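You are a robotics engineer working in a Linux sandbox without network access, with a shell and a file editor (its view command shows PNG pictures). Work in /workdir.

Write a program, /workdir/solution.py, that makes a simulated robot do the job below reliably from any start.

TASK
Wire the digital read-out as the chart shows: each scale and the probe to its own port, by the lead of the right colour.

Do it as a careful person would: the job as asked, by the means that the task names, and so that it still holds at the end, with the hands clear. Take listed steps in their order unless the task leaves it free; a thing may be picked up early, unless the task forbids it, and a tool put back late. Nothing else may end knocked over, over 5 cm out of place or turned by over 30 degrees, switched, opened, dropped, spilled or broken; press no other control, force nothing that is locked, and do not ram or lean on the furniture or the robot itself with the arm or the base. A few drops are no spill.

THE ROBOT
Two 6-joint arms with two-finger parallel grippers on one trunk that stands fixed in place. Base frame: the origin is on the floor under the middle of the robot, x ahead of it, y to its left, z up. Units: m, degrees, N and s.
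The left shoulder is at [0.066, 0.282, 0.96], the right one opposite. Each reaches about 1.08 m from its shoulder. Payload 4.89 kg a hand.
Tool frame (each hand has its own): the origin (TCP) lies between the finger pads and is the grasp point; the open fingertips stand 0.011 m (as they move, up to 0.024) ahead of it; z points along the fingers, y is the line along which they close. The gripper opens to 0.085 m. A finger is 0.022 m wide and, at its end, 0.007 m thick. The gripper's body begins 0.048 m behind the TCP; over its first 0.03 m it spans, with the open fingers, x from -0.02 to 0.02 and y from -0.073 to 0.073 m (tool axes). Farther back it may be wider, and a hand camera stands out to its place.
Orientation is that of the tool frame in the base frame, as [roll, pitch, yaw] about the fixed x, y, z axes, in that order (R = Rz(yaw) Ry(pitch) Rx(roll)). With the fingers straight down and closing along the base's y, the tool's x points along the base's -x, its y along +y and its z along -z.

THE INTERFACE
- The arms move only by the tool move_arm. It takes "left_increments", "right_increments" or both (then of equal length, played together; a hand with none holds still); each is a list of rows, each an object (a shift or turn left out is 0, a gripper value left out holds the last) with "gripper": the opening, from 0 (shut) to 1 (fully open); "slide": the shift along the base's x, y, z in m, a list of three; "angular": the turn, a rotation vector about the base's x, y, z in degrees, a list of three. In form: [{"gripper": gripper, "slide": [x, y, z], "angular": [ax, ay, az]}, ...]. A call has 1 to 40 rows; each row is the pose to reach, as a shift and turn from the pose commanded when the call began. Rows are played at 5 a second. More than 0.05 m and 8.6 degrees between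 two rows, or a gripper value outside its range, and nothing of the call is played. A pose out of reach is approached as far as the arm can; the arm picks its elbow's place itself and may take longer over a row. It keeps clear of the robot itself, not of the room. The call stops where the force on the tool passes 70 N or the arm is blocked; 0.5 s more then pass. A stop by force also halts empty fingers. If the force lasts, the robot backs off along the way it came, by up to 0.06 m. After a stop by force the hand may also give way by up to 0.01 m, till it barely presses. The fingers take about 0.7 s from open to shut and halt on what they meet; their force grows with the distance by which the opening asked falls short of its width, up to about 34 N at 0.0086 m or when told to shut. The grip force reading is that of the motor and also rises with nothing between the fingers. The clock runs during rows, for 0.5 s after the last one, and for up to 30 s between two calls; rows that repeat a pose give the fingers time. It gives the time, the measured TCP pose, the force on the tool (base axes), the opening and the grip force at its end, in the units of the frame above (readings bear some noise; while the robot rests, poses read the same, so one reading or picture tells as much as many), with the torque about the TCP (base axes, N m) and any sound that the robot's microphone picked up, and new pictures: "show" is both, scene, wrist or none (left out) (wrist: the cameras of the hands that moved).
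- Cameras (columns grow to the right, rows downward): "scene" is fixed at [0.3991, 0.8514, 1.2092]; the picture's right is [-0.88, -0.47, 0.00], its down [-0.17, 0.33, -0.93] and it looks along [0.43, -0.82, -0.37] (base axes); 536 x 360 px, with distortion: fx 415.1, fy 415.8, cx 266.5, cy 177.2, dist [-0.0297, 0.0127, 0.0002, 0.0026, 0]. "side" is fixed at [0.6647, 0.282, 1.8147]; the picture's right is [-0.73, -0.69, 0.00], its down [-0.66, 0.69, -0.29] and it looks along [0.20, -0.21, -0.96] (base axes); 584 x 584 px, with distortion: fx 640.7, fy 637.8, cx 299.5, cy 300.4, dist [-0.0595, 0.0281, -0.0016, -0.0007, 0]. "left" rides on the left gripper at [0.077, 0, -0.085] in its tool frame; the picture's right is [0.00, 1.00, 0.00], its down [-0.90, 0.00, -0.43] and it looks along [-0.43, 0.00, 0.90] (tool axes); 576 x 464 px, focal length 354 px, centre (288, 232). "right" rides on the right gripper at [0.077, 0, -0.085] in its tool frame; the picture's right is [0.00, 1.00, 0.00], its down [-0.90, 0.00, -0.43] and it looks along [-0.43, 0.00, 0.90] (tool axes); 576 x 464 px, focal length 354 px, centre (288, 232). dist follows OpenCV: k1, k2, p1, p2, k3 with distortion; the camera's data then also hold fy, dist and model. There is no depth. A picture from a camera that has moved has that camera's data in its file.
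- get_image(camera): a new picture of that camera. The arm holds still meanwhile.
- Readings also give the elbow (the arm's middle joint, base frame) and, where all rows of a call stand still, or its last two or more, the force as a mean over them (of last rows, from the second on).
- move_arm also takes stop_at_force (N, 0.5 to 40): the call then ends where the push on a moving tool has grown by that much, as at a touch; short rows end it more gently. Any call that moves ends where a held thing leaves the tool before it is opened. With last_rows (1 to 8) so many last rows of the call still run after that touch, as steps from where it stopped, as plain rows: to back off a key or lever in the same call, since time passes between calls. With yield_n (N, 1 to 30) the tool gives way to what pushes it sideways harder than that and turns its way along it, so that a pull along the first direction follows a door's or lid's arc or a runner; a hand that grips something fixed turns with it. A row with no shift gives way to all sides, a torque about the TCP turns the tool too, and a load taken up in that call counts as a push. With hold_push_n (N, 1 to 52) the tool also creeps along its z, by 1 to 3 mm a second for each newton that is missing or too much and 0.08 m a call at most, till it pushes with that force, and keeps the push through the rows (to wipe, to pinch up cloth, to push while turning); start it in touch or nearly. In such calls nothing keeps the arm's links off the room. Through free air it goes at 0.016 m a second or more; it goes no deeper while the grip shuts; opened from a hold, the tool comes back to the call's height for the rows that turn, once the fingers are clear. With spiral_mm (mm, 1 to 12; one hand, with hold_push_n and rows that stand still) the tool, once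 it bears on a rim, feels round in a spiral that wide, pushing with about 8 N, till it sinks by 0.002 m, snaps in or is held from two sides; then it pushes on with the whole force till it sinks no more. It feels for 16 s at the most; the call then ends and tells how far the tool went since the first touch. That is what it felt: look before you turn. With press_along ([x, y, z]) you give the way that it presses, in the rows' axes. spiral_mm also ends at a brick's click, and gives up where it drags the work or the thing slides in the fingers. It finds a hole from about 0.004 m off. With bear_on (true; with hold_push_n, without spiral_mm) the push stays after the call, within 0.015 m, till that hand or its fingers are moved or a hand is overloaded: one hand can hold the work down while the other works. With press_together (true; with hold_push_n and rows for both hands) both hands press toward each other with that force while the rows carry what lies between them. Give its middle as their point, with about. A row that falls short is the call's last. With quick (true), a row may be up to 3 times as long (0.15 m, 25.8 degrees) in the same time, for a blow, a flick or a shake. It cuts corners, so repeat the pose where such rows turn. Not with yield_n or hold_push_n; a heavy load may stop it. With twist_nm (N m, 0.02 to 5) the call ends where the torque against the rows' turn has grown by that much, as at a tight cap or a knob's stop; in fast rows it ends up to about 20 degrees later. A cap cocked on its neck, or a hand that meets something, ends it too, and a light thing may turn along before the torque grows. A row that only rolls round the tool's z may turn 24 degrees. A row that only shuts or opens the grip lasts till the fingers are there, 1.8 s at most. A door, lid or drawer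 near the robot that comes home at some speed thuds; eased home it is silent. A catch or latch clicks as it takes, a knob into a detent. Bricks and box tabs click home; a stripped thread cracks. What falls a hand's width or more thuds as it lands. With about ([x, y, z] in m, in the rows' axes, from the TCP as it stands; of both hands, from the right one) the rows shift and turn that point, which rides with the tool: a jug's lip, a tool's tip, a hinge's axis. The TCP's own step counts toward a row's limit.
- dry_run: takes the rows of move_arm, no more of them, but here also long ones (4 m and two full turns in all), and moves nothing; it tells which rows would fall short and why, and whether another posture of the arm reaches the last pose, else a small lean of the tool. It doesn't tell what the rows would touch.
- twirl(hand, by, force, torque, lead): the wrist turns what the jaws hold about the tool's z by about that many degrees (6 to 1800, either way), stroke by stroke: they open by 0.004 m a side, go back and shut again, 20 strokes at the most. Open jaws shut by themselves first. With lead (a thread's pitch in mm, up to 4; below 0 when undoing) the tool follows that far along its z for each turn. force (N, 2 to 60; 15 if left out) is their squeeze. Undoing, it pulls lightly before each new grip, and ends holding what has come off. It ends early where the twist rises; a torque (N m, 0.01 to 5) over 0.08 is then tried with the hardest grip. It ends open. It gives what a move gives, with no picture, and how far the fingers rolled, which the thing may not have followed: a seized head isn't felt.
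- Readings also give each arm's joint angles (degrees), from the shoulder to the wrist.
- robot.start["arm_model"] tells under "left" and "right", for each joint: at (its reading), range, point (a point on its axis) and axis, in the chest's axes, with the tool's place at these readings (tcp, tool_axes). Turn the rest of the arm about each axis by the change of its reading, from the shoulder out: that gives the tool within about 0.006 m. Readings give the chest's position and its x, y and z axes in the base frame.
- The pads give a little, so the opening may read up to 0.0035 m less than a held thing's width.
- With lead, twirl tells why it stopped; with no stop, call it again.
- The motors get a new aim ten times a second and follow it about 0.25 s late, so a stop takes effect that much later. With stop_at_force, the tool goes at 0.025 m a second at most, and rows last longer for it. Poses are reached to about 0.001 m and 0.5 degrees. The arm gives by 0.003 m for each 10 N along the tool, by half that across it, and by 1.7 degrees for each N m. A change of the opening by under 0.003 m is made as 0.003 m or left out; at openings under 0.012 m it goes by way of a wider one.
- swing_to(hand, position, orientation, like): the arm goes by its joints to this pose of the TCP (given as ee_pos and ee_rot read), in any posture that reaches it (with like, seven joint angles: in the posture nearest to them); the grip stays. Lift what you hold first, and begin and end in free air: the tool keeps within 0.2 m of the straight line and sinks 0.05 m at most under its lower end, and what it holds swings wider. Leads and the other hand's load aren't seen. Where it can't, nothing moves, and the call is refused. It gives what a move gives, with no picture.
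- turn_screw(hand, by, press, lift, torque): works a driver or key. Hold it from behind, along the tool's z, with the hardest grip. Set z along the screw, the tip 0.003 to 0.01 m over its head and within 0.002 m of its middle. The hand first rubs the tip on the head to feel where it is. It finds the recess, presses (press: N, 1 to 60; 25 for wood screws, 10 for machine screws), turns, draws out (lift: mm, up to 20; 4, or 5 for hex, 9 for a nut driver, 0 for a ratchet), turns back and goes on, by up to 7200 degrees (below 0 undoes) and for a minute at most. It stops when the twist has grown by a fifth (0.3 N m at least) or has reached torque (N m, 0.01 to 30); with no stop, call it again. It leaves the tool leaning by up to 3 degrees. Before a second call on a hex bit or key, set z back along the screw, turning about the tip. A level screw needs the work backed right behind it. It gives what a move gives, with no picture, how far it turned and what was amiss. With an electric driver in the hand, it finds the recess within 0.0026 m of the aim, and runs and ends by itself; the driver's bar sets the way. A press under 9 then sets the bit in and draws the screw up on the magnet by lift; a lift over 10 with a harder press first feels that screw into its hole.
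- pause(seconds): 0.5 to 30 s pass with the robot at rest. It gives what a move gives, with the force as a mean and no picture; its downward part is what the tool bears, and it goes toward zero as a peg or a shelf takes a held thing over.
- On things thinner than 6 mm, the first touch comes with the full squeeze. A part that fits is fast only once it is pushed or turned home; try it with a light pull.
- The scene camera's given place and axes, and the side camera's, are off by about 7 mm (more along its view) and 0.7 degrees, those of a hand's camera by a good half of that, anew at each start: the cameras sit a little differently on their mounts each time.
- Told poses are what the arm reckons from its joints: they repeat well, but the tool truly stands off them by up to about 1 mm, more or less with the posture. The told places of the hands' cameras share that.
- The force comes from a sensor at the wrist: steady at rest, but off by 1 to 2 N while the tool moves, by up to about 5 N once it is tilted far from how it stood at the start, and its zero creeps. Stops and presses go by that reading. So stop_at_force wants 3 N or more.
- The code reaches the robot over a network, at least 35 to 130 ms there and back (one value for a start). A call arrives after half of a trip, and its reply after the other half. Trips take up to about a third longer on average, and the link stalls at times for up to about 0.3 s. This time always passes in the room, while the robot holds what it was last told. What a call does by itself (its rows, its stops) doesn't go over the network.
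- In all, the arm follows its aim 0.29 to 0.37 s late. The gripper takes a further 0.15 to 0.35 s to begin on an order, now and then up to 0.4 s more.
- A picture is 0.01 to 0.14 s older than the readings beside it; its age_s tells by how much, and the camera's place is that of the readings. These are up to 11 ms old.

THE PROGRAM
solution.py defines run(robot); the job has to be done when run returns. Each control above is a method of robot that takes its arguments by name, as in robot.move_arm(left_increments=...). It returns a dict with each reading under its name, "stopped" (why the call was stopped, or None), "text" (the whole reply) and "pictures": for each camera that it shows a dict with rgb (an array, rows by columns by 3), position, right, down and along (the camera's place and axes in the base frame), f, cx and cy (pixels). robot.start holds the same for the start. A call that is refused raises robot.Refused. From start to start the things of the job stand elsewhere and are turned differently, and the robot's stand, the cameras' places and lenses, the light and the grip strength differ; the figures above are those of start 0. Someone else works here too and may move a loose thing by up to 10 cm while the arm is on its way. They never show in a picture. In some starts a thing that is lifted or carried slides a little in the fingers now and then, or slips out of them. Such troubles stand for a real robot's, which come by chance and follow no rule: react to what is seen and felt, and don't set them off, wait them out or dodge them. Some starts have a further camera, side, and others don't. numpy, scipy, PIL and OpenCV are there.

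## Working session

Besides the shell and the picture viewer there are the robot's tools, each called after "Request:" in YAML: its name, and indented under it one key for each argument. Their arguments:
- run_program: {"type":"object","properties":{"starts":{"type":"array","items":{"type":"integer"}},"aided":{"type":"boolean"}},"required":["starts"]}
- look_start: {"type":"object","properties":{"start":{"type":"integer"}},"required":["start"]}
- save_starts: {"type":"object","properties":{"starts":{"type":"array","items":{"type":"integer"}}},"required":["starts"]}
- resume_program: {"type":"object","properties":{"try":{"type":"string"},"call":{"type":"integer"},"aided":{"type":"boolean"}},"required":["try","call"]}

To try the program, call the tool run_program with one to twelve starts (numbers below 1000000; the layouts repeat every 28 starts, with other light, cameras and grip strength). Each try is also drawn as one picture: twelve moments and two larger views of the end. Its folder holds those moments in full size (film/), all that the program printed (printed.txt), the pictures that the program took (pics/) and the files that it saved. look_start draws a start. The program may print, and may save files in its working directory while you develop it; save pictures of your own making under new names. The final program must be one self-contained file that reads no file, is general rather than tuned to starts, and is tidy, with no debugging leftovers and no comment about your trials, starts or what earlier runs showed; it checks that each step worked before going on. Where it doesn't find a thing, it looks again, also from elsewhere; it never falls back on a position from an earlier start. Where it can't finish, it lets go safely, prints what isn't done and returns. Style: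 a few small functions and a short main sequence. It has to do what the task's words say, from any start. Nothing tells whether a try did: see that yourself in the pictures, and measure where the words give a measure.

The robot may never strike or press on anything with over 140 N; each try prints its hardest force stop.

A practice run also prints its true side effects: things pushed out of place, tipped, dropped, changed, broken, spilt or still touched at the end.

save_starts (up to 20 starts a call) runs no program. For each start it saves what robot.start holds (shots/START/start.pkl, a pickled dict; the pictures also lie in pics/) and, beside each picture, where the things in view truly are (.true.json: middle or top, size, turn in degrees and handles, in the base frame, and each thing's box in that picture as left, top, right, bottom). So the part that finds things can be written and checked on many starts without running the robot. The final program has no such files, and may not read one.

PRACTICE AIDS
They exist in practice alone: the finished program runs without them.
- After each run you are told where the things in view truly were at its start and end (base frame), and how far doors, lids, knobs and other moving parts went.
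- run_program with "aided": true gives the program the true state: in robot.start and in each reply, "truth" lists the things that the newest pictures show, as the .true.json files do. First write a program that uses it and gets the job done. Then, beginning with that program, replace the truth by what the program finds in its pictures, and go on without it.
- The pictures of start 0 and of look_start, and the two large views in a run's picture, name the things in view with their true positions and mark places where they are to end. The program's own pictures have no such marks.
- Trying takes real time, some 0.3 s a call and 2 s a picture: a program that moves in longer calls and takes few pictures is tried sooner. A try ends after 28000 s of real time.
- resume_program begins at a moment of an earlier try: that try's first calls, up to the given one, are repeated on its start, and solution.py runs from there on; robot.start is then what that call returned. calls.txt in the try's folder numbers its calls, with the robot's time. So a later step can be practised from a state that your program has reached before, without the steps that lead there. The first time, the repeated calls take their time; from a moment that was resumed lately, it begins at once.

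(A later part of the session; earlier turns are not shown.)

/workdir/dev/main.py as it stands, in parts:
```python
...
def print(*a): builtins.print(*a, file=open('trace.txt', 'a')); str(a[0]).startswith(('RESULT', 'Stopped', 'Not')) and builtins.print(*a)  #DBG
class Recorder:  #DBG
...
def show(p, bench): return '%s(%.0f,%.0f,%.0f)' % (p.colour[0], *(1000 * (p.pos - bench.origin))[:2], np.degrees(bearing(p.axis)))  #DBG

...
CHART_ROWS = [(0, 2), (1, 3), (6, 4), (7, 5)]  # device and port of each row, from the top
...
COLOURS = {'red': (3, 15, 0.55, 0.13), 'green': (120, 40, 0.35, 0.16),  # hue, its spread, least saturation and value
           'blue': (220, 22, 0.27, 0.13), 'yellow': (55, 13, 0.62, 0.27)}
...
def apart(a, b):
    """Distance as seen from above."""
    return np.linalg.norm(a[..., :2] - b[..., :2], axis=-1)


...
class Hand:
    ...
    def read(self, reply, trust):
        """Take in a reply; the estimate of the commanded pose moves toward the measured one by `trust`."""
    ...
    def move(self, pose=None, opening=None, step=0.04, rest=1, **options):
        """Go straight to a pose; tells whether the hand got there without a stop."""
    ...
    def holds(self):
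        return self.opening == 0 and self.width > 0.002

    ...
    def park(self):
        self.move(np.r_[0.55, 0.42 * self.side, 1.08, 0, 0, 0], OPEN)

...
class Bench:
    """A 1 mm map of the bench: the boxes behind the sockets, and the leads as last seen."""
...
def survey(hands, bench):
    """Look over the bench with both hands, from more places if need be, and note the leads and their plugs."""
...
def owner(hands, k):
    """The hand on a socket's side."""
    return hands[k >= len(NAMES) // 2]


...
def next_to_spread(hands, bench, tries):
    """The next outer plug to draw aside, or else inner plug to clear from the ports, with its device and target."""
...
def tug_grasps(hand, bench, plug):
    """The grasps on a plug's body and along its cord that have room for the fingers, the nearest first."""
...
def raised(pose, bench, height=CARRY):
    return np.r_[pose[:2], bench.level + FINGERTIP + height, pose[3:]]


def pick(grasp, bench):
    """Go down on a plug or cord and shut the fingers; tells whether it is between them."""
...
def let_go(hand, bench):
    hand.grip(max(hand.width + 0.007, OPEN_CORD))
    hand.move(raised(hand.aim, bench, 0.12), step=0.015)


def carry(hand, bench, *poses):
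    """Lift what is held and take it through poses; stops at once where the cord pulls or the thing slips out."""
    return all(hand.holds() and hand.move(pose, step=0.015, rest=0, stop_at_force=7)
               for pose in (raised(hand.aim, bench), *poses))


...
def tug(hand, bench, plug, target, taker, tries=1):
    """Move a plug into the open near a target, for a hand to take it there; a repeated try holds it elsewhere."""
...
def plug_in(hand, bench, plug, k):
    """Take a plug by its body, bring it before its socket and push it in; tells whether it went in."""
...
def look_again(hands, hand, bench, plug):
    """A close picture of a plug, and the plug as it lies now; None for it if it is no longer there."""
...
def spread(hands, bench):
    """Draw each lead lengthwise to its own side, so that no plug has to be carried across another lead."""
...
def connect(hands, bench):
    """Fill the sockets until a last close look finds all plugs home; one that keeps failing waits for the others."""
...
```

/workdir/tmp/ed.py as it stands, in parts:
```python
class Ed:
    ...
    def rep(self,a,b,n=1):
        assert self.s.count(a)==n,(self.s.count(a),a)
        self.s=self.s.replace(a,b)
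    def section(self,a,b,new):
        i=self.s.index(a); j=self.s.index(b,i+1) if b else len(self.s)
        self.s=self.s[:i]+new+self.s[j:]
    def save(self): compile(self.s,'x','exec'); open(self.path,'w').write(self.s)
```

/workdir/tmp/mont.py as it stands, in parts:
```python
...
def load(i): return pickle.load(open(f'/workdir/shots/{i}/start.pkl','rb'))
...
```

```bash
cd /workdir; cat dev/main.py | sed -n 480,940p
```

```text
            end = cells[cv2.distanceTransform(self.top, cv2.DIST_L2, 3)[self.cells(cells)].argmin()]
            axis = heading(bearing(end - cells[apart(cells, end) < 0.03].mean(0)))
            return Plug(colour, end + PLUG_TAIL * axis, axis)

    def cord(self, plug):
        """Points along the cord behind a plug, each with the cord's direction there."""
        cells = self.points[self.leads[plug.colour] > 0] + CORD_RADIUS * Z
        path, left = [plug.pos - PLUG_TAIL * plug.axis], apart(cells, plug.pos) > PLUG_TAIL
        while left.any() and apart(cells[left], path[-1]).min() < 0.045:
            nearest = cells[left][apart(cells[left], path[-1]).argmin()]
            path.append(cells[apart(cells, nearest) < 0.007].mean(0))
            left &= apart(cells, nearest) > 0.005
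        return [(mid, heading(bearing(before - after))) for before, mid, after in zip(path, path[2:], path[4:])
                if 0.012 < apart(before, after) < 0.03]

    def heights(self, plug, cord=()):
        """Heights of all that stands in the way of handling a plug and the given piece of its cord."""
        own = self.leads[plug.colour].copy()
        for point in [plug.pos + d * plug.axis for d in np.arange(-0.035, 0.02, 0.005)] + [point for point, _ in cord]:
            cv2.circle(own, tuple(map(int, self.cells(point)[::-1])), 15, 0, -1)
        others = np.any([own] + [lead for colour, lead in self.leads.items() if colour != plug.colour], axis=0)
        heights = np.maximum(self.boxes, 0.006 * others)
        for other in self.loose + list(self.seated.values()):
            if other.colour != plug.colour or apart(other.pos, plug.pos) > 0.03:
                cells = self.cells(grid(other.pos, other.axis, np.arange(-0.018, PLUG_TIP, 0.0007),
                                        np.cross(Z, other.axis), np.arange(-0.008, 0.0081, 0.0007)))
                heights[cells] = np.maximum(heights[cells], other.pos[2] + PLUG_RADIUS - self.level)
        return heights

    def grasp(self, hand, point, axis, lean=LEAN, roll=0.0, radius=PLUG_RADIUS, opening=OPEN_PLUG):
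        """The grasp that has a round thing between the pads, with the fingertips level with its underside."""
        pose = np.r_[point, hand.facing(point, bearing(axis)), lean + slope(axis), roll]
        x, y, along = attitude(pose).as_matrix().T
        corner = 0.011 * abs(x[2]) + (opening / 2 + 0.007) * abs(y[2])
        deeper = (corner - radius + (0.0008 if lean else -0.0003)) / along[2]
        return Grasp(hand, shifted(pose, (deeper - FINGERTIP) * along), opening, 2 * radius)

    def allows(self, grasp, heights):
        """Whether the hand reaches a grasp and has room there."""
        points = grasp.pose[:3] + attitude(grasp.pose).apply(hand_outline(grasp.opening / 2))
        room = (heights[self.cells(points)] <= np.maximum(points[:, 2] - self.level, 0)).all()
        return room and grasp.hand.strain(grasp.pose) < 1


@lru_cache
def hand_outline(half_gap):
    """Points on the underside of a gripper and its camera (tool axes), with the gap between the tips."""
    slabs = [(0.0, -0.012, 0.012, half_gap + 0.008, 0.002), (0.0065, -0.012, 0.012, half_gap + 0.0135, 0.003),
             (0.042, -0.016, 0.016, half_gap + 0.0325, 0.006), (0.055, -0.019, 0.019, half_gap + 0.0395, 0.006),
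             (0.066, -0.02, 0.02, half_gap + 0.0455, 0.006), (0.08, -0.02, 0.02, 0.067, 0.008),
             (0.106, -0.056, 0.1, 0.03, 0.01)]
    return np.array([(x, y, FINGERTIP - up) for up, x0, x1, half, step in slabs
                     for x in np.linspace(x0, x1, 2 + int((x1 - x0) / step))
                     for y in np.linspace(-half, half, 2 + int(2 * half / step))])


# ---------------------------------------------------------------- looking over the work

def close_look(hand, bench, plug):
    """A picture of a plug and the nearest piece of its cord, from the side."""
    yaws = [hand.facing(plug.pos, bearing(plug.axis) + turn) for turn in (np.pi / 2, -np.pi / 2)]
    yaw = min(yaws, key=lambda yaw: abs(yaw + hand.side * rad(20)))
    pose = np.r_[plug.pos[:2] - 0.01 * plug.axis[:2], bench.level + 0.15, yaw, 0, 0]
    return hand.look(hand.within_reach(pose), OPEN)


def stand_out(hand, bench, k):
    """Look closely at a socket; how far its plug stands out from home, or None if it holds no plug."""
    seat = bench.seat(k)
    view = close_look(hand, bench, seat)
    score, plug = max((fit_plug([view], drawn_back(seat, out), [0, 1]) for out in (0, 0.008)), key=first)
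    off = seat.pos - plug.pos
    print('   seat', k, 'score %.2f' % score, (off * 1000).round(1), mark(view, 'seat%d' % k, plug))  #DBG
    if score > 0.5 and abs(off @ bench.left) < 0.004 and -0.004 < off @ bench.ahead < 0.014:
        return off @ bench.ahead


def loose_plugs(views, bench, colour):
    """The best sightings of a lead's plugs, as many as it has ends that are in no socket."""
    seated = [plug for plug in bench.seated.values() if plug.colour == colour]
    known = [view.on_plane(view.pixel(plug.pos), bench.origin + PLUG_RADIUS * Z, Z) for plug in seated for view in views]
    plugs, fits = [], [fit for view in views for fit in find_plugs(view, colour, bench)]
    for _, plug in sorted(fits, key=first, reverse=True):
        if all(np.linalg.norm(plug.pos - place) > 0.02 for place in known):
            plugs.append(plug)
            known.append(plug.pos)
    return plugs[:2 - len(seated)]


def survey(hands, bench):
    """Look over the bench with both hands, from more places if need be, and note the leads and their plugs."""
    views = []
    for back, aside in ((0.145, 0.285), (0.07, 0.17), (0.17, 0.42)):
        for hand in sorted(hands, key=lambda hand: hand.side * hand.pose[1]):
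            place = bench.origin - back * bench.ahead + aside * hand.side * bench.left + 0.34 * Z
            hand.move(hand.within_reach(np.r_[place, bench.yaw, 0, 0]), OPEN)
        for hand in hands:
            views.append(hand.look())
            bench.note(views[-1])
        for k in bench.wiring:
            score, plug = fit_plug([views[k >= 4]], bench.seat(k), [0])
            looks_seated = score > 0.45 and np.linalg.norm(plug.pos - bench.sockets[k]) < PLUG_TIP
            if looks_seated != (k in bench.seated) and len(views) == 2:
                print('   survey doubts', k, score)  #DBG
                secure(hands, bench, k)
        bench.loose = [plug for colour in COLOURS for plug in loose_plugs(views, bench, colour)]
        print('survey', *[mark(v, 'survey', *bench.loose, *bench.seated.values()) for v in views[-2:]], ''.join(map(str, sorted(bench.seated))), ' '.join(show(p, bench) for p in bench.loose))  #DBG
        if len(bench.loose) + len(bench.seated) == len(NAMES):
            return


# ---------------------------------------------------------------- planning

def owner(hands, k):
    """The hand on a socket's side."""
    return hands[k >= len(NAMES) // 2]


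def clear_way(hands, hand):
    for other in hands:
        if other is not hand:
            other.park()


def next_to_spread(hands, bench, tries):
    """The next outer plug to draw aside, or else inner plug to clear from the ports, with its device and target."""
    options = []
    for (k, _), plug in product(CHART_ROWS, bench.loose):
        hand = owner(hands, k)
        outward = hand.side * bench.left
        ahead, out = np.array([bench.ahead, outward]) @ (plug.pos - bench.origin)
        outer = plug.axis @ outward > 0
        if plug.colour == bench.wiring[k] and tries[k, outer] < 3 and (out < SPREAD - 0.06 if outer else ahead > -0.08):
            target = bench.origin + np.clip(ahead, -0.18, -0.1) * bench.ahead + (SPREAD if outer else 0.02) * outward
            clear = bench.allows(bench.grasp(hand, plug.pos, plug.axis, 0), bench.heights(plug))
            options.append((tries[k, outer] - 3 * outer - 0.5 * clear - out, plug, k, outer, target))
    return min(options, key=first)[1:] if options else None


def plug_for(bench, k):
    """The loose plug that belongs in a socket, the left one for the left socket; None if it is not in sight."""
    free = [j for j, colour in bench.wiring.items() if colour == bench.wiring[k] and j not in bench.seated]
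    plugs = [plug for plug in bench.loose if plug.colour == bench.wiring[k]]
    middle = np.mean([plug.pos for plug in plugs] if len(plugs) == 2 else bench.sockets[free], axis=0)
    return next((plug for plug in plugs if k == (min(free) if plug.pos[1] >= middle[1] else max(free))), None)


def tug_grasps(hand, bench, plug):
    """The grasps on a plug's body and along its cord that have room for the fingers, the nearest first."""
    cord = bench.cord(plug)
    heights, flat = bench.heights(plug, cord), heading(bearing(plug.axis))
    places = [(plug.pos + d * flat, flat, rad(roll), PLUG_RADIUS, OPEN_PLUG)
              for roll in (0, 10, -10, 20, -20) for d in (0, 0.008, -0.008, 0.016)]
    places += [(point, heading(bearing(axis) + rad(skew)), 0, CORD_RADIUS, opening) for point, axis in cord[:70]
               for skew, opening in ((0, OPEN_PLUG), (0, OPEN_CORD), (25, OPEN_PLUG), (-25, OPEN_PLUG))]
    grasps = [bench.grasp(hand, point, way * axis, 0, *rest)
              for point, axis, *rest in places for way in sorted((1, -1), key=lambda way: -way * axis[0])]
    return [grasp for grasp in grasps if bench.allows(grasp, heights)]


def clear_spot(bench, plug, grasp, target, taker):
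    """Where to set down a held lead so that its plug lies in the open near a target; the hand's pose and that spot."""
    heights = bench.heights(plug, bench.cord(plug))
    inland = cv2.erode(bench.top, np.ones((31, 31)))
    clearance = 0.001 * cv2.distanceTransform(inland & (heights == 0), cv2.DIST_L2, 3)
    spots = bench.points[::12, ::12].reshape(-1, 3) + PLUG_RADIUS * Z
    spots = spots[((spots - bench.origin) @ bench.ahead < -0.08) & (apart(spots, plug.pos) > 0.03)]
    costs = 0.15 * apart(spots, target) - np.minimum(clearance[bench.cells(spots)], 0.045)
    for other in bench.seated.values():
        if other.colour == plug.colour:
            costs += np.maximum(apart(spots, other.pos) - CORD_REACH, 0)
    options = [(costs[i] + 0.01 * abs(turn), spots[i], turn) for i in np.argsort(costs)[:400]
               for turn in rad([0, 35, -35, 70, -70])]
    for _, spot, turn in sorted(options, key=first):
        spin = Rotation.from_rotvec(turn * Z)
        goal = grasp.pose + [0, 0, 0, turn, 0, 0]
        goal[:2] = (spot + spin.apply(grasp.pose[:3] - plug.pos))[:2]
        retake = bench.grasp(taker, spot, spin.apply(heading(bearing(plug.axis))), opening=0.04)
        if (taker.strain(retake.pose) < 0.95 and bench.allows(retake, heights) and clearance[bench.cells(goal[:3])] > 0
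                and bench.allows(grasp._replace(pose=shifted(goal, 0.007 * Z)), heights)):
            return goal, spot
    return grasp.pose, plug.pos


# ---------------------------------------------------------------- handling

def raised(pose, bench, height=CARRY):
    return np.r_[pose[:2], bench.level + FINGERTIP + height, pose[3:]]


def pick(grasp, bench):
    """Go down on a plug or cord and shut the fingers; tells whether it is between them."""
    hand = grasp.hand
    hand.move(raised(grasp.pose, bench), grasp.opening)
    hand.move(shifted(grasp.pose, 0.02 * Z), step=0.02, rest=0)
    hand.move(grasp.pose, step=0.002, rest=2, stop_at_force=6)
    if hand.pose[2] < grasp.pose[2] + 0.002:
        hand.grip(0)
        print('   gripped %.1f' % (1000 * hand.width), 'off', (1000 * (hand.pose - grasp.pose)[:3]).round(1), hand.reply[hand.name + '_force'], hand.reply[hand.name + '_grasp_force'])  #DBG
        if -0.0035 < hand.width - grasp.thickness < 0.0015:
            return True
    print('   PICK FAILED', mark(hand.look(), 'pickfail'))  #DBG
    let_go(hand, bench)
    return False


def let_go(hand, bench):
    hand.grip(max(hand.width + 0.007, OPEN_CORD))
    hand.move(raised(hand.aim, bench, 0.12), step=0.015)


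def carry(hand, bench, *poses):
    """Lift what is held and take it through poses; stops at once where the cord pulls or the thing slips out."""
    return all(hand.holds() and hand.move(pose, step=0.015, rest=0, stop_at_force=7)
               for pose in (raised(hand.aim, bench), *poses))


def lay_down(hand, bench, pose):
    """Lower what is still held to the bench under a pose, or straight down if it is held back, and let go."""
    if hand.holds() and not hand.move(raised(pose, bench, 0.005), step=0.005, stop_at_force=6) and hand.holds():
        hand.move(raised(hand.aim, bench, 0.005), step=0.005, stop_at_force=6)
    let_go(hand, bench)


def tug(hand, bench, plug, target, taker, tries=1):
    """Move a plug into the open near a target, for a hand to take it there; a repeated try holds it elsewhere."""
    grasps = tug_grasps(hand, bench, plug)
    if not grasps:
        print('   NO TUG GRASP')  #DBG
        return
    grasp = grasps[9 * max(tries - 2, 0) % len(grasps)]
    held = grasp.pose[:3]
    if apart(held, plug.pos) > 0.1:  # held this far back, the plug can only be dragged after the hand
        plug, target = plug._replace(pos=held), held + 0.08 * unit(held - plug.pos) - 0.05 * bench.ahead
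    goal, spot = clear_spot(bench, plug, grasp, target, taker)
    hanging = apart(held, plug.pos)
    print('   tug at %.0f mm, roll %.0f, by' % (1000 * hanging, np.degrees(grasp.pose[5])), (1000 * (goal - grasp.pose)[:2]).round(), np.degrees(goal[3] - grasp.pose[3]).round())  #DBG
    if pick(grasp, bench):
        over = raised(np.r_[(goal[:3] + spot) / 2, goal[3:]], bench, CARRY + 0.5 * hanging)
        carry(hand, bench, over)
        mark(hand.look(), 'tug')  #DBG
        lay_down(hand, bench, goal)


def haul_in(hands, bench, k, tries):
    """Draw up the cord of a plug that is out of sight, as when it hangs over the edge, and lay it down again."""
    end = bench.cord_end(bench.wiring[k])
    if end is None:
        return
    hand = min(hands, key=lambda hand: np.linalg.norm(hand.base - end.pos))
    print('job', hand.name, show(end, bench), '-> haul')  #DBG
    look_again(hands, hand, bench, end)
    grasps = [grasp for grasp in tug_grasps(hand, bench, end) if grasp.thickness < PLUG_RADIUS]
    if grasps and pick(grasp := grasps[17 * (tries // 2 % 4) % len(grasps)], bench):
        anchor = next((plug.pos for plug in bench.seated.values() if plug.colour == end.colour), bench.sockets[k])
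        high = raised(np.r_[anchor - 0.08 * bench.ahead, hand.aim[3:]], bench, HAUL)
        goal, _ = clear_spot(bench, end._replace(pos=grasp.pose[:3]), grasp, high, hand)
        carry(hand, bench, hand.within_reach(high), hand.within_reach(shifted(high, -0.13 * end.axis)))
        mark(hand.look(), 'tug')  #DBG
        lay_down(hand, bench, goal)


def push_home(hand, bench, home):
    """Push the held plug into its socket; `home` is the hand's pose with the plug right in."""
    def short():
        return (home - hand.pose)[:3] @ bench.ahead

    def push(force):
        hand.press((short() + 0.002 + force / 3500) * bench.ahead, force)
        print('   push', force, 'short %.1f' % (1000 * short()), hand.reply[hand.name + '_force'], '' if hand.reply['stopped'] else 'NOSTOP')  #DBG

    push(12)
    if short() > PLUG_TIP - SEATED - 0.002:
        hand.move(rest=3, hold_push_n=20, spiral_mm=6, press_along=bench.ahead.tolist())
        print('   SPIRAL short %.1f' % (1000 * short()), 1000 * (hand.pose - home)[:3], hand.reply['text'][:200])  #DBG
    if short() > PLUG_TIP - SEATED - 0.002:
        return False
    push(30)
    if short() > HOME:
        push(40)
    return True


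def press_on_shoulder(hand, bench, plug):
    """Press a plug that stands out of its socket home, with the fingers behind its body."""
    grasp = bench.grasp(hand, plug.pos - 0.03 * plug.axis, plug.axis)
    hand.move(raised(grasp.pose, bench), OPEN_PLUG)
    if hand.move(grasp.pose, step=0.004, stop_at_force=6):
        hand.grip(0.009)
        hand.press(0.03 * bench.ahead, 40)
        print('   SHOULDER', 1000 * (hand.pose - grasp.pose)[:3], hand.width)  #DBG
    hand.grip(OPEN_PLUG)
    hand.move(raised(hand.aim, bench, 0.12), step=0.015)


def secure(hands, bench, k):
    """See whether a socket holds its plug, and press that home if it stands out; tells whether it is in there."""
    hand = owner(hands, k)
    clear_way(hands, hand)
    out = stand_out(hand, bench, k)
    if out is not None and out > HOME:
        press_on_shoulder(hand, bench, drawn_back(bench.seat(k), out))
        out = stand_out(hand, bench, k)
    bench.seated.pop(k, None)
    if out is not None:
        bench.seated[k] = bench.seat(k)
    bench.home[k] = out is not None and out <= HOME
    return out is not None


def slide_in_hand(hand, held):
    """How far along its axis the held plug (tool axes) is from where it should be, or None if it is not seen."""
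    view, tool = hand.look(), attitude(hand.pose)
    plug = Plug(held.colour, hand.pose[:3] + tool.apply(held.pos), tool.apply(held.axis))
    score, fit = fit_plug([view], plug, [0, 1])
    print('   in hand %.2f %.1f' % (score, 1000 * (fit.pos - plug.pos) @ plug.axis), mark(view, 'hand', fit))  #DBG
    if score > 0.6 and hand.width > PLUG_RADIUS and np.linalg.norm(fit.pos - plug.pos) < 0.007:
        return (fit.pos - plug.pos) @ plug.axis


def plug_in(hand, bench, plug, k):
    """Take a plug by its body, bring it before its socket and push it in; tells whether it went in."""
    grasp = bench.grasp(hand, plug.pos, plug.axis)
    if not pick(grasp, bench):
        return False
    tool = attitude(hand.pose).inv()
    held = Plug(plug.colour, tool.apply(plug.pos - hand.pose[:3]) * [1, 0, 1], tool.apply(plug.axis))
    home = np.r_[bench.seat(k).pos, bench.yaw, LEAN, 0]
    home = shifted(home, -attitude(home).apply(held.pos))
    before = shifted(home, -0.024 * bench.ahead)
    at_pick = slide_in_hand(hand, held)
    if at_pick is None or abs(at_pick) > 0.0035:
        let_go(hand, bench)
        return False
    if carry(hand, bench, raised(before, bench)) and hand.move(before, step=0.005, stop_at_force=7):
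        later = slide_in_hand(hand, held)
        if later is not None:
            if push_home(hand, bench, shifted(home, (at_pick - later) * bench.ahead)):
                let_go(hand, bench)
                return True
            print('   PUSH FAILED', mark(hand.look(), 'failed'))  #DBG
            hand.move(before, step=0.003, stop_at_force=40)
    print('   BACK')  #DBG
    carry(hand, bench, raised(grasp.pose, bench))
    lay_down(hand, bench, grasp.pose)
    return False


def measure(hand, bench, plug, view):
    """A plug's place and slope from a close picture and a second one from behind it; None if they disagree."""
    views = [view, hand.look(raised(bench.grasp(hand, plug.pos, plug.axis).pose, bench), OPEN_PLUG)]
    _, fit = fit_plug(views, plug, [0, 1, 2, 3, 4])
    print('   refit %.2f' % _, (1000 * (fit.pos - plug.pos)).round(1), 'pitch %.1f' % np.degrees(slope(fit.axis)), 'yaw %.1f' % np.degrees(wrap(bearing(fit.axis) - bearing(plug.axis))), mark(views[1], 'second', fit))  #DBG
    if fit.pos[2] < plug.pos[2] + 0.0015 and abs(slope(fit.axis)) < rad(5):
        _, fit = fit_plug(views, plug, [0, 1, 3])
    if min(plug_score(view, fit) for view in views) > 0.6:
        return fit._replace(pos=np.r_[fit.pos[:2], max(fit.pos[2], plug.pos[2])])


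def look_again(hands, hand, bench, plug):
    """A close picture of a plug, and the plug as it lies now; None for it if it is no longer there."""
    clear_way(hands, hand)
    view = close_look(hand, bench, plug)
    bench.note(view)
    near = [found for _, found in find_plugs(view, plug.colour, bench) if apart(found.pos, plug.pos) < 0.025]
    print('   close' if near else '   NOT THERE', mark(view, 'close', *near[:1], cord=bench.cord((near + [plug])[0])))  #DBG
    return view, near[0] if near else None


def work_on(hands, bench, plug, k, tries):
    """Plug in a plug if it lies ready for that, else move it into the open."""
    def ready(plug):
        heights = bench.heights(plug)
        heights[heights < PLUG_RADIUS] *= tries < 6  # after many tries, let the fingers feel for cords in their way
        grasp = bench.grasp(hand, plug.pos, plug.axis)
        return hand is taker and abs(slope(plug.axis)) < rad(24) and bench.allows(grasp, heights)

    taker = owner(hands, k)
    hand = min(hands, key=lambda hand: (hand.stretch(np.r_[plug.pos, 0, 0, 0]) > 0.98, hand is not taker))
    print('job', hand.name, show(plug, bench), '->', k)  #DBG
    view, near = look_again(hands, hand, bench, plug)
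    measured = near and ready(near) and measure(hand, bench, near, view)
    if measured and ready(measured) and tries % 4:
        if plug_in(hand, bench, measured, k):
            secure(hands, bench, k)
    elif near or tries > 1:
        tug(hand, bench, measured or near or plug, (2 * plug.pos + bench.sockets[k]) / 3, taker, tries)


# ---------------------------------------------------------------- the job

def set_up(hands):
    """Find and measure the sockets, and read from the chart which colour belongs in each."""
    rough = find_sockets(hands)
    left, right = [calibrate(hand, rough) for hand in hands]
    bench = Bench(np.vstack([left[:4], right[4:]]))
    reader = min(hands, key=lambda hand: np.linalg.norm(hand.base - bench.origin))
    for colour, row in zip(read_chart(reader, bench), CHART_ROWS):
        bench.wiring.update(dict.fromkeys(row, colour))
    return bench


def spread(hands, bench):
    """Draw each lead lengthwise to its own side, so that no plug has to be carried across another lead."""
    tries = Counter()
    survey(hands, bench)
    while job := next_to_spread(hands, bench, tries):
        plug, k, outer, target = job
        tries[k, outer] += 1
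        hand = owner(hands, k)
        print('job', hand.name, show(plug, bench), '-> out' if outer else '-> in')  #DBG
        _, plug = look_again(hands, hand, bench, plug)
        if plug:
            tug(hand, bench, plug, target, taker=hand)
        survey(hands, bench)


def connect(hands, bench):
    """Fill the sockets until a last close look finds all plugs home; one that keeps failing waits for the others."""
    tries = Counter()
    for _ in range(MAX_ROUNDS):
        if empty := [k for k in ORDER if k not in bench.seated]:
            k = min(empty, key=lambda k: tries[k] // 3)
            tries[k] += 1
            if plug := plug_for(bench, k):
                work_on(hands, bench, plug, k, tries[k])
            elif not secure(hands, bench, k):
                haul_in(hands, bench, k, tries[k])
        elif all([secure(hands, bench, k) and bench.home[k] for k in range(len(NAMES))]):
            return
        survey(hands, bench)
    raise GiveUp('too many tries')


def run(robot):
    robot = Recorder(robot)  #DBG
    hands, bench = [Hand(robot, 'left'), Hand(robot, 'right')], None
    try:
        bench = set_up(hands)
        spread(hands, bench)
        connect(hands, bench)
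        print('RESULT t', hands[0].reply['t'])  #DBG
        print('All four leads are connected as the chart shows.')
    except (GiveUp, robot.Refused) as reason:
        missing = [name for k, name in enumerate(NAMES) if not (bench and bench.home.get(k))]
        print(f'Not finished, {reason}. No plug is home in: {", ".join(missing)}.')
    finally:  #DBG
        pickle.dump((LOG, bench and bench.sockets), open('log.pkl', 'wb'))  #DBG
    for hand in hands:
        if hand.holds():
            lay_down(hand, bench, hand.aim)
        hand.park()
```

View /workdir/shots/26/pics/000_side.png

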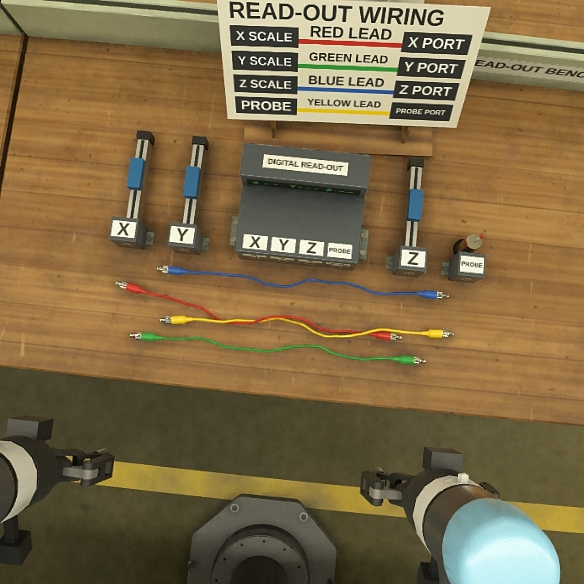

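```bash
cd /workdir; python -c "
import cv2
a=cv2.imread('shots/26/pics/000_side.png')
c=a[250:380,100:470]
cv2.imwrite('tmp/a.png',cv2.resize(c,None,fx=4,fy=4,interpolation=cv2.INTER_CUBIC))
"; ls runs/016_start26; tmp/brief.sh 016_start26 | head -70
```

```text
calls.txt
film.png
printed.txt
solution.py
trace.txt
== 016_start26
l r(-79,310,77)>out #69 TUG 0 roll 0 [-25. 224.] 0.0 w15.1
l g(-170,269,90)>out #86 TUG 0 roll 0 [ 5. 266.] 0.0
r y(-105,-51,-92)>out #103 TUG 0 roll 0 [ 1. -480.] 0.0
r b(-32,-264,-89)>out #120 TUG 0 roll 0 [-131. -269.] 0.0
l r(-96,118,87)>out #137 TUG 0 roll 0 [ -8. 416.] 0.0
r b(-151,-385,-93)>out #154 TUG 0 roll 0 [ -0. -148.] 0.0
r y(-113,-119,-89)>out #171 TUG 0 roll 0 [ 21. -413.] 0.0
l r(-92,161,88)>out #188 TUG 0 roll 0 [-12. 372.] 0.0
r y(-82,-153,-87)>out #205 TUG 7 roll 20 [ -10. -380.] 0.0
r b(-72,-43,78)>in #222 TUG 0 roll 0 [-104. -10.] 0.0
r r(-147,-331,-108)>2 #239 TUG 0 roll 0 [-40. 134.] 0.0
l r(-215,-229,-135)>2 #256 tilt-8 h-0.5 h-0.4 p4.6 p0.0 s-0.3
r y(-66,96,101)>5 #281 TUG 11 roll 20 [-27. 29.] 0.0
r y(-82,111,109)>5 #298 tilt-12 h-0.5 h-2.7 p15.2 ~311 SPIRAL short 6.3 [-6.3117  0.1752  3.5081] t:  left_ee_pos: [0.55, 0.4198, 1.0794] left_ee_rot: [-179.9, 0.0, 180.0] left_force: [-0.2, -1.1, 0.3] left_mean force: [-0.1, -1.07, 0.28] p1.7
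l g(-165,38,-90)>3 #324 h-1.2 h-1.4 p6.4 p-0.3 s-0.3
r b(-95,100,91)>4 #349 h-0.6 h-1.2 p5.5 p-0.6 s-0.1
l g(-183,357,78)>1 #374 h-1.0 h-2.1 p5.7 p-1.0 s-0.6
r b(-112,-383,-85)>6 #399 TUG 16 roll 10 [-28. 42.] 0.0
r b(-146,-376,-80)>6 #416 w15.1 h0.2 h-0.5 p6.9 p0.8 s-0.
l r(-35,251,102)>0 #441 TUG 8 roll 0 [-57. 19.] 0.0 w15.1 ~446
l r(-89,264,101)>0 #457 h-1.5 ~466 BACK
l r(-98,302,90)>0 #478 h0.4 ~487 BACK
r y(-95,-329,-65)>7 #499 h-0.5 h-1.7 p7.1 p1.4 s0.1
l r(-99,298,91)>0 #524 TUG 9 roll -10 [ 6. 33.] 0.0
l r(-91,303,99)>0 #543 h-0.1 ~552 BACK
l r(-94,308,93)>0 #564 h0.4 ~573 BACK
l r(-101,314,81)>0 #585 h-0.7 ~594 BACK
l r(-104,315,77)>0 #606 TUG 45 roll 0 [11. 38.] 0.0 w2.9 ~613 ~615
l r(-112,315,73)>0 #625 h-1.4 ~634 BACK
l r(-113,319,69)>0 #646 h-1.4 ~655 BACK
l r(-114,320,68)>0 #667 h-0.8 ~676 BACK
l r(-114,321,66)>0 #688 TUG 58 roll 0 [22. 22.] 0.0 w2.9 ~695 ~697
l r(-97,321,64)>0 #707 h-1.1 ~716 BACK
l r(-97,322,61)>0 #728 h-1.3 ~737 BACK
l r(-98,323,61)>0 #749 h-0.9 ~758 BACK
l r(-99,323,60)>0 #770 TUG 70 roll 0 [ 6. -30.] 0.0 w2.9 ~777
l r(-94,317,50)>0 #788 h-0.8 ~797 BACK
l r(-94,319,50)>0 #809 h-1.1 ~818 BACK ~820
l r(-96,318,51)>0 #830 h-0.5 ~839 BACK ~841
l r(-96,320,50)>0 #851 TUG 93 roll 0 [ 4. 35.] 0.0 w3.1 ~859 ~861
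l r(-96,324,54)>0 #871 h-0.8 ~880 BACK ~882
l r(-97,323,53)>0 #892 h-0.8 ~901 BACK ~903
l r(-97,324,51)>0 #913 h-1.2 ~922 BACK ~924
l r(-97,323,51)>0 #934 TUG 0 roll 0 [-60. -98.] 0.0 ~939 PICK FAILED #940
l r(-97,323,51)>0 #949 h-0.6 ~958 BACK
l r(-97,324,51)>0 #970 h-0.9 ~979 BACK ~981 Not finished, too many tries. No plug is home
```

View /workdir/tmp/a.png

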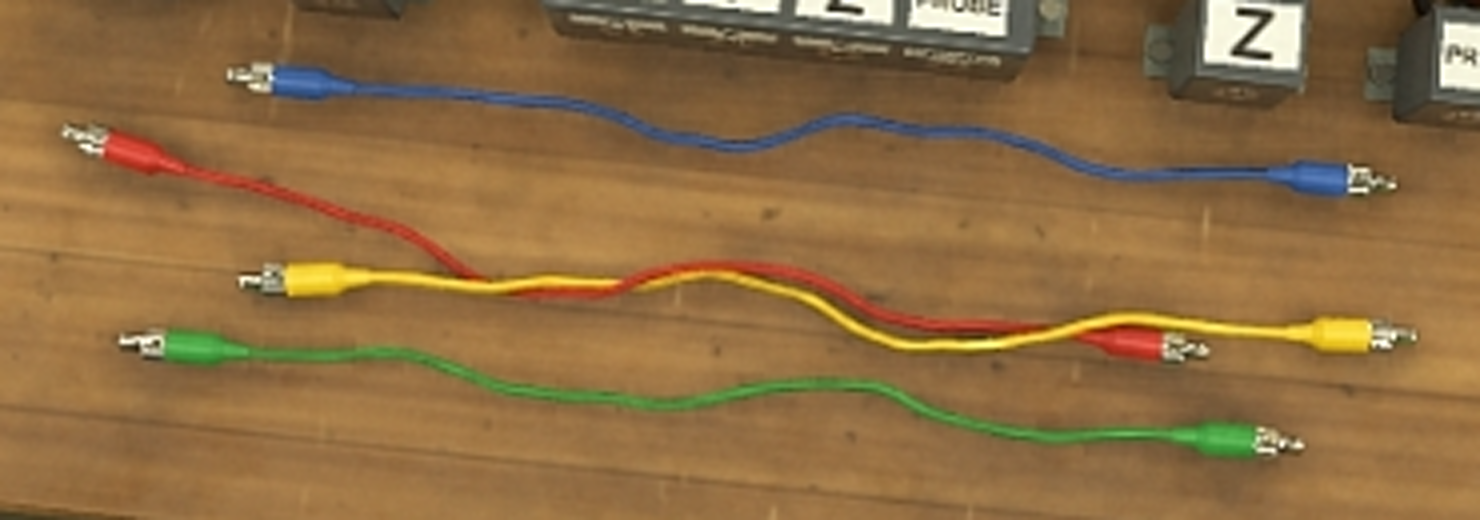

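```bash
cd /workdir; cat dev/resume.py; cat dev/build.py; head -5 runs/016_start26/trace.txt; cat tmp/ed.py; cat tmp/odd.sh; cat tmp/brief.sh; sed -n 455,480p runs/016_start26/calls.txt; sed -n 518,524p runs/016_start26/calls.txt
```

```text
"""resume.py RUN: debug build that takes its calibration from an earlier run and goes straight to connect()"""
import sys; sys.path.insert(0,'/workdir/tmp')
from show import *
log,socks=load(sys.argv[1])
sv=[e for e in log if e['label']=='survey'][:2]
st=pickle.load(open('/workdir/shots/0/start.pkl','rb'))
src=open('/workdir/dev/main.py').read()
src=src.replace("robot = Recorder(robot)  #DBG","robot = Recorder(robot); robot.start = dict(robot.start); robot.start.setdefault('arm_model', %r)"%{n:{'point':[list(map(float,st['arm_model'][n]['point'][0]))]} for n in ('left','right')})
src+='''
def set_up(hands):
    bench = Bench(np.array(%r))
    for h, m in zip(hands, %r): h.mount = np.array(m)
    for colour, row in zip(COLOURS, CHART_ROWS): bench.wiring.update(dict.fromkeys(row, colour))
    return bench
def spread(hands, bench): survey(hands, bench)
MAX_ROUNDS = %s
'''%(socks.tolist(),[e['mount'].tolist() for e in sv],sys.argv[2])
open('/workdir/solution.py','w').write(src)
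import sys
lines=open('/workdir/dev/main.py').read().split('\n')
if 'final' in sys.argv: lines=[l for l in lines if not l.endswith('#DBG')]
open('/workdir/solution.py','w').write('\n'.join(lines))
compile('\n'.join(lines),'solution.py','exec')
left mount [-0.0007 -0.0047 -0.0053  0.0031 -0.0062 -0.0106] [5 6 5 4 2 2 0 0] yaw 0.04 842.4 304.6 773.3 | 842.2 194.8 773.5 | 842.3 57.7 773.3 | 842.6 5.6 773.0 | 842.5 -46.5 773.0 | 842.5 -98.6 773.0
right mount [-0.0018 -0.0034  0.0015  0.0026  0.0007  0.0011] [0 0 3 2 4 5 6 5] yaw 0.10 841.8 58.3 774.1 | 842.8 6.5 773.6 | 842.4 -45.4 773.8 | 842.5 -97.4 773.7 | 842.6 -234.2 773.8 | 843.0 -344.4 773.6
survey #65 #66  r(-79,310,77) r(-121,-182,-90) g(-170,268,90) g(-163,-230,-90) b(-32,-264,-89) b(-36,233,88) y(-132,214,99) y(-107,-280,-86)
job left r(-79,310,77) -> out
   close #69
class Ed:
    def __init__(self,path='/workdir/dev/main.py'): self.path=path; self.s=open(path).read()
    def rep(self,a,b,n=1):
        assert self.s.count(a)==n,(self.s.count(a),a)
        self.s=self.s.replace(a,b)
    def section(self,a,b,new):
        i=self.s.index(a); j=self.s.index(b,i+1) if b else len(self.s)
        self.s=self.s[:i]+new+self.s[j:]
    def save(self): compile(self.s,'x','exec'); open(self.path,'w').write(self.s)
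#!/bin/bash
# only the rounds in which something unusual happened
for d in "$@"; do tmp/brief.sh $d > tmp/b.txt; echo "$(head -1 tmp/b.txt) rounds $(($(wc -l < tmp/b.txt)-1))"; tail -n +2 tmp/b.txt | grep -E '~|FAIL|NO|BACK|SPIRAL|SHOULDER|haul|doubts|tilt|\(0\.|Not' | sed 's/ RESULT.*//; s/\( (7 seen)\)\+/ (7)/' | cut -c1-150; done
#!/bin/bash
# one line per round
for d in "$@"; do echo "== $d"; python - "$d" <<'PY'
import sys,re
out=''
for l in open('/workdir/runs/'+sys.argv[1]+'/trace.txt'):
    l=l.strip()
    if l.startswith('job'): w=l.split(); out+='\n%s %s>%s'%(w[1][0],w[2],w[4])
    elif l.startswith('close'): out+=' '+l.split()[1]
    elif l.startswith('tug at'): out+=' TUG'+re.sub(r'\s+',' ',l[6:]).replace(' mm,','').replace(', by','')
    elif l.startswith('in hand'): out+=' h%s'%l.split()[3]+('' if float(l.split()[2])>0.7 else '(%s%s)'%(l.split()[2],l.split()[4]))
    elif l.startswith('push'): out+=' p%s'%l.split()[3]+('!' if 'NOSTOP' in l else '')
    elif l.startswith('seat') : out+=' s%s'%l.replace('[',' ').split()[4] if len(out.split('\n')[-1])<230 else ''
    elif l.startswith('refit'):
        p=float(l.split('pitch')[1].split()[0]); out+=' tilt%.0f'%p if abs(p)>5 else ''
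    elif l.startswith('~'): out+=' ~%s'%l.split()[1]
    elif l.startswith('gripped'): out+=' w'+l.split()[1] if abs(float(l.split()[1])-16)>0.6 else ''
    elif l.startswith('survey #'): out+=' (%d seen)'%(l.count('(')+len(re.findall(r'#\d+ #\d+ (\d*)',l)[0])) if l.count('(')+len(re.findall(r'#\d+ #\d+ (\d*)',l)[0])<8 and len(out.split('\n')[-1])<200 else ''
    elif 'mount' not in l and len(out.split('\n')[-1])<230: out+=' '+l[:46]
print(out.strip())
PY
done
455 1120.0 s move_arm
456 1122.4 s move_arm
457 1122.5 s get_image
458 1126.8 s move_arm
459 1126.8 s get_image
460 1128.1 s move_arm
461 1129.9 s move_arm
462 1133.3 s move_arm
463 1135.4 s move_arm
464 1135.5 s get_image
465 1139.7 s move_arm
466 1142.9 s move_arm
467 1143.9 s move_arm
468 1146.9 s move_arm
469 1151.2 s move_arm
470 1153.2 s move_arm
471 1155.8 s move_arm
472 1159.5 s move_arm
473 1162.4 s move_arm
474 1162.5 s get_image
475 1162.9 s get_image
476 1166.3 s move_arm
477 1168.5 s move_arm
478 1168.5 s get_image
479 1172.7 s move_arm
480 1172.8 s get_image
518 1256.9 s move_arm
519 1259.2 s move_arm
520 1259.3 s get_image
521 1259.8 s get_image
522 1263.2 s move_arm
523 1265.4 s move_arm
524 1265.5 s get_image
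```

```bash
cd /workdir; cp dev/main.py dev/v3.py; python - <<'E'
import sys; sys.path.insert(0,'/workdir/tmp')
from ed import Ed
e=Ed()
e.rep("""        if other is not hand:
            other.park()""","""        if other is not hand and not other.holds():
            other.park()""")
e.rep('''def carry(hand, bench, *poses):
    """Lift what is held and take it through poses; stops at once where the cord pulls or the thing slips out."""
    return all(hand.holds() and hand.move(pose, step=0.015, rest=0, stop_at_force=7)
''','''def carry(hand, bench, *poses, pull=PULL):
    """Lift what is held and take it through poses; stops at once where the cord pulls or the thing slips out."""
    return all(hand.holds() and hand.move(pose, step=0.015, rest=0, stop_at_force=pull)
''')
e.rep("MAX_ROUNDS = 36\n","PULL, MAX_ROUNDS = 7, 36\n")
e.rep("def plug_in(hand, bench, plug, k):","def plug_in(hand, bench, plug, k, pull):")
e.rep("if carry(hand, bench, raised(before, bench)) and hand.move(before, step=0.005, stop_at_force=7):",
      "if carry(hand, bench, raised(before, bench), pull=pull) and hand.move(before, step=0.005, stop_at_force=pull):")
e.rep("if plug_in(hand, bench, measured, k):","if plug_in(hand, bench, measured, k, PULL if tries < 3 else 2 * PULL):")
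e.rep('''def haul_in(hands''','''def hold_down(hands, hand, bench, colour, away_from):
    """Hold a lead by its outer plug, so that it stays where it is while the other hand draws a lead off it."""
    plugs = [plug for plug in bench.loose if plug.colour == colour and apart(plug.pos, away_from) > 0.35]
    if plugs:
        print('job', hand.name, colour, '-> hold')  #DBG
        _, plug = look_again(hands, hand, bench, max(plugs, key=lambda plug: hand.side * plug.pos[1]))
        if plug and (grasps := tug_grasps(hand, bench, plug)):
            pick(grasps[0], bench)


def haul_in(hands''')
e.section("def spread(hands","def connect(",'''def spread(hands, bench):
    """Draw each lead lengthwise to its own side, so that no plug has to be carried across another lead."""
    tries, drawn = Counter(), {}
    survey(hands, bench)
    while job := next_to_spread(hands, bench, tries):
        plug, k, outer, target = job
        tries[k, outer] += 1
        hand = owner(hands, k)
        other = hands[hand is hands[0]]
        if outer and tries[k, outer] > 1:  # it may be wound round the lead that the other hand drew last
            hold_down(hands, other, bench, drawn.get(other), away_from=plug.pos)
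        print('job', hand.name, show(plug, bench), '-> out' if outer else '-> in')  #DBG
        _, plug = look_again(hands, hand, bench, plug)
        if plug:
            tug(hand, bench, plug, target, taker=hand)
            drawn[hand] = plug.colour
        if other.holds():
            let_go(other, bench)
        survey(hands, bench)


''')
e.save()
E
cat > dev/resume2.py <<'E'
"""resume2.py RUN ROUNDS: like resume.py, calibration parsed from trace.txt"""
import sys,pickle,re,numpy as np
t=open('/workdir/runs/%s/trace.txt'%sys.argv[1]).read().split('\n')
mounts=[];socks=[]
for l in [l for l in t if ' mount ' in l][:2]:
    mounts.append([float(x) for x in l.split('[')[1].split(']')[0].split()])
    s=[[float(x)/1000 for x in p.split()[-3:]] for p in l.split('yaw')[1].split('|')]
    socks+=s[:4] if not socks else s[-4:]
st=pickle.load(open('/workdir/shots/0/start.pkl','rb'))
src=open('/workdir/dev/main.py').read()
src=src.replace("robot = Recorder(robot)  #DBG","robot = Recorder(robot); robot.start = dict(robot.start); robot.start.setdefault('arm_model', %r)"%{n:{'point':[list(map(float,st['arm_model'][n]['point'][0]))]} for n in ('left','right')})
src+='''
def set_up(hands):
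    bench = Bench(np.array(%r))
    for h, m in zip(hands, %r): h.mount = np.array(m)
    for colour, row in zip(COLOURS, CHART_ROWS): bench.wiring.update(dict.fromkeys(row, colour))
    return bench
MAX_ROUNDS = %s
'''%(socks,mounts,sys.argv[2])
if 'spread' not in sys.argv: src+='def spread(hands, bench): survey(hands, bench)\n'
open('/workdir/solution.py','w').write(src)
E
python dev/resume2.py 016_start26 6; tail -9 solution.py
```

```text
        hand.park()

def set_up(hands):
    bench = Bench(np.array([[0.8423999999999999, 0.30460000000000004, 0.7733], [0.8422000000000001, 0.1948, 0.7735], [0.8422999999999999, 0.0577, 0.7733], [0.8426, 0.0056, 0.773], [0.8423999999999999, -0.045399999999999996, 0.7737999999999999], [0.8425, -0.0974, 0.7737], [0.8426, -0.2342, 0.7737999999999999], [0.843, -0.3444, 0.7736000000000001]]))
    for h, m in zip(hands, [[-0.0007, -0.0047, -0.0053, 0.0031, -0.0062, -0.0106], [-0.0018, -0.0034, 0.0015, 0.0026, 0.0007, 0.0011]]): h.mount = np.array(m)
    for colour, row in zip(COLOURS, CHART_ROWS): bench.wiring.update(dict.fromkeys(row, colour))
    return bench
MAX_ROUNDS = 6
def spread(hands, bench): survey(hands, bench)
```

Request:
resume_program:
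  try: "016_start26"
  call: 521
  aided: true

```text
start 26: the program ran to its end; ended at 1557 s after 159 calls; force stops 0; side effects: none; picture: runs/017_start26/film.png
truly, at the start (base frame, m): red lead middle [0.733, 0.045, 0.745]; red plug middle [0.766, 0.3, 0.748], turned -12.0 degrees; red plug middle [0.722, -0.211, 0.748], turned 178.0 degrees; green lead middle [0.676, -0.001, 0.743]; green plug middle [0.673, 0.258, 0.748], turned 1.0 degrees; green plug middle [0.68, -0.26, 0.748], turned 180.0 degrees; blue lead middle [0.808, -0.036, 0.743]; blue plug middle [0.806, 0.223, 0.748], turned -180.0 degrees; blue plug middle [0.811, -0.295, 0.748], turned 1.0 degrees; yellow lead middle [0.724, -0.054, 0.747]; yellow plug middle [0.71, 0.204, 0.748], turned -171.0 degrees; yellow plug middle [0.736, -0.311, 0.748], turned 4.0 degrees
truly, at the end (base frame, m): red lead middle [0.775, 0.114, 0.767]; red plug middle [0.83, 0.304, 0.774], turned -87.0 degrees; red plug middle [0.83, 0.058, 0.774], turned -92.0 degrees; green lead middle [0.695, 0.098, 0.787]; green plug middle [0.83, 0.195, 0.774], turned -92.0 degrees; green plug middle [0.83, 0.006, 0.774], turned 84.0 degrees; blue lead middle [0.743, -0.115, 0.764]; blue plug middle [0.83, -0.045, 0.774], turned -89.0 degrees; blue plug middle [0.83, -0.235, 0.774], turned 89.0 degrees; yellow lead middle [0.773, -0.148, 0.77]; yellow plug middle [0.83, -0.097, 0.774], turned 84.0 degrees; yellow plug middle [0.83, -0.344, 0.774], turned 87.0 degrees
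RESULT t 1550.0
```

```bash
cd /workdir; cat runs/017_start26/trace.txt | cut -c1-200 | head -80
```

```text
   survey doubts 2 0.8206765031661638
   seat 2 score 0.91 [-0.2  0.   0. ] #7
   survey doubts 1 0.8273117489634612
   seat 1 score 0.91 [-0.4  0.3  0. ] #10
   survey doubts 3 0.8448265054877975
   seat 3 score 0.93 [-0.1  0.1  0. ] #13
   survey doubts 6 0.8319671333425394
   seat 6 score 0.90 [0.2 0.  0. ] #16
   survey doubts 4 0.5886338999810791
   seat 4 score 0.89 [ 0.1 -1.3  0. ] #19
   survey doubts 7 0.8069179291924261
   seat 7 score 0.93 [ 0.  -0.3  0. ] #22
   survey doubts 5 0.6082653502212519
   seat 5 score 0.90 [-0.1 -1.7  0. ] #25
survey #3 #4 1234567 r(-98,298,89)
job left r(-98,298,89) -> 0
   close #28
   refit 0.92 [ 0.2 -0.2 -0.7] pitch -0.6 yaw -0.1 #30
   gripped 15.1 off [-0.1 -0.3 -0. ] [0.0, -0.1, 0.9] 42.9
   in hand 0.90 -0.8 #35
   ~ 37 left [0.791 0.305 0.848 0.001 0.262 0.   ] [ 0.775  0.29   0.848  0.536  0.262 -0.007] [0.3, -5.8, -0.3] stopped in row 10 (left hand): the force on the tool changed by as much as was asked; t
   BACK
survey #45 #46 1234567 r(-105,305,80)
job left r(-105,305,80) -> 0
   close #49
   refit 0.92 [ 0.5 -0.1 -1.4] pitch -0.1 yaw 0.1 #51
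   gripped 15.6 off [0.1 0.  0.4] [-0.4, 0.3, 0.5] 42.4
   in hand 0.90 -0.8 #56
   ~ 58 left [0.791 0.305 0.848 0.001 0.262 0.   ] [0.754 0.286 0.847 0.969 0.255 0.   ] [-0.1, -2.3, -0.1] stopped in row 6 (left hand): the force on the tool changed by as much as was asked; the c
   BACK
survey #66 #67 1234567 r(-107,307,79)
job left r(-107,307,79) -> 0
   close #70
   refit 0.92 [ 0.3 -0.1 -1.2] pitch -1.3 yaw -0.3 #72
   gripped 15.6 off [-0.1  0.1  0.2] [0.2, -0.6, 0.8] 43.1
   in hand 0.92 -1.4 #77
   ~ 79 left [0.791 0.305 0.848 0.001 0.262 0.   ] [ 0.791  0.3    0.848  0.008  0.262 -0.008] [0.2, -14.2, -0.7] None
   BACK
   ~ 81 left [0.735 0.282 0.848 1.373 0.262 0.   ] [0.734 0.287 0.849 1.361 0.264 0.007] [-0.1, -0.7, 0.0] None
survey #87 #88 1234567 r(-106,319,64)
job left r(-106,319,64) -> 0
   close #91
   refit 0.90 [ 0.5 -0.2 -1.5] pitch -2.5 yaw -0.8 #93
   tug at 9 mm, roll -10, by [14. 35.] 0.0
   gripped 16.1 off [0.2 0.4 0.1] [0.4, -0.6, 1.6] 42.7
   ~ 99 left [ 0.751  0.338  0.853  1.098  0.    -0.175] [ 0.747  0.326  0.851  1.102 -0.005 -0.173] [0.5, -5.9, 0.0] stopped in row 3 (left hand): the force on the tool changed by as much as was aske
   ~ 101 left [ 0.751  0.343  0.768  1.098  0.    -0.175] [ 0.748  0.332  0.805  1.104 -0.005 -0.18 ] [1.0, -7.4, 0.5] stopped in row 12 (left hand): the force on the tool changed by as much as was as
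survey #107 #108 1234567 r(-102,323,68)
job left r(-102,323,68) -> 0
   close #111
   refit 0.90 [ 0.7 -0.1 -1.8] pitch -0.6 yaw -0.3 #113
   gripped 15.6 off [ 0.2  0.5 -0. ] [-0.1, -0.6, 0.6] 42.7
   in hand 0.88 -1.1 #118
   ~ 120 left [0.792 0.305 0.848 0.001 0.262 0.   ] [ 0.792  0.301  0.848  0.005  0.262 -0.007] [0.3, -12.0, -0.9] None
   in hand 0.74 -2.3 #122
   push 12 short 6.8 [0.8, -3.3, 0.6] 
   push 30 short 1.0 [-4.0, -2.9, 2.7] 
   seat 0 score 0.80 [-0.3  1.9  0. ] #129
survey #132 #133 01234567 
   seat 0 score 0.80 [-0.3  1.7  0. ] #136
   seat 1 score 0.92 [-0.6 -0.3  0. ] #139
   seat 2 score 0.83 [-0.5 -0.7  0. ] #142
   seat 3 score 0.93 [-0.2  0.6  0. ] #145
   seat 4 score 0.86 [-0.3 -2.1  0. ] #148
   seat 5 score 0.85 [-0.3 -2.5  0. ] #151
   seat 6 score 0.90 [ 0.2 -0.   0. ] #154
   seat 7 score 0.86 [ 0.2 -2.1  0. ] #157
RESULT t 1550.0
All four leads are connected as the chart shows.
```

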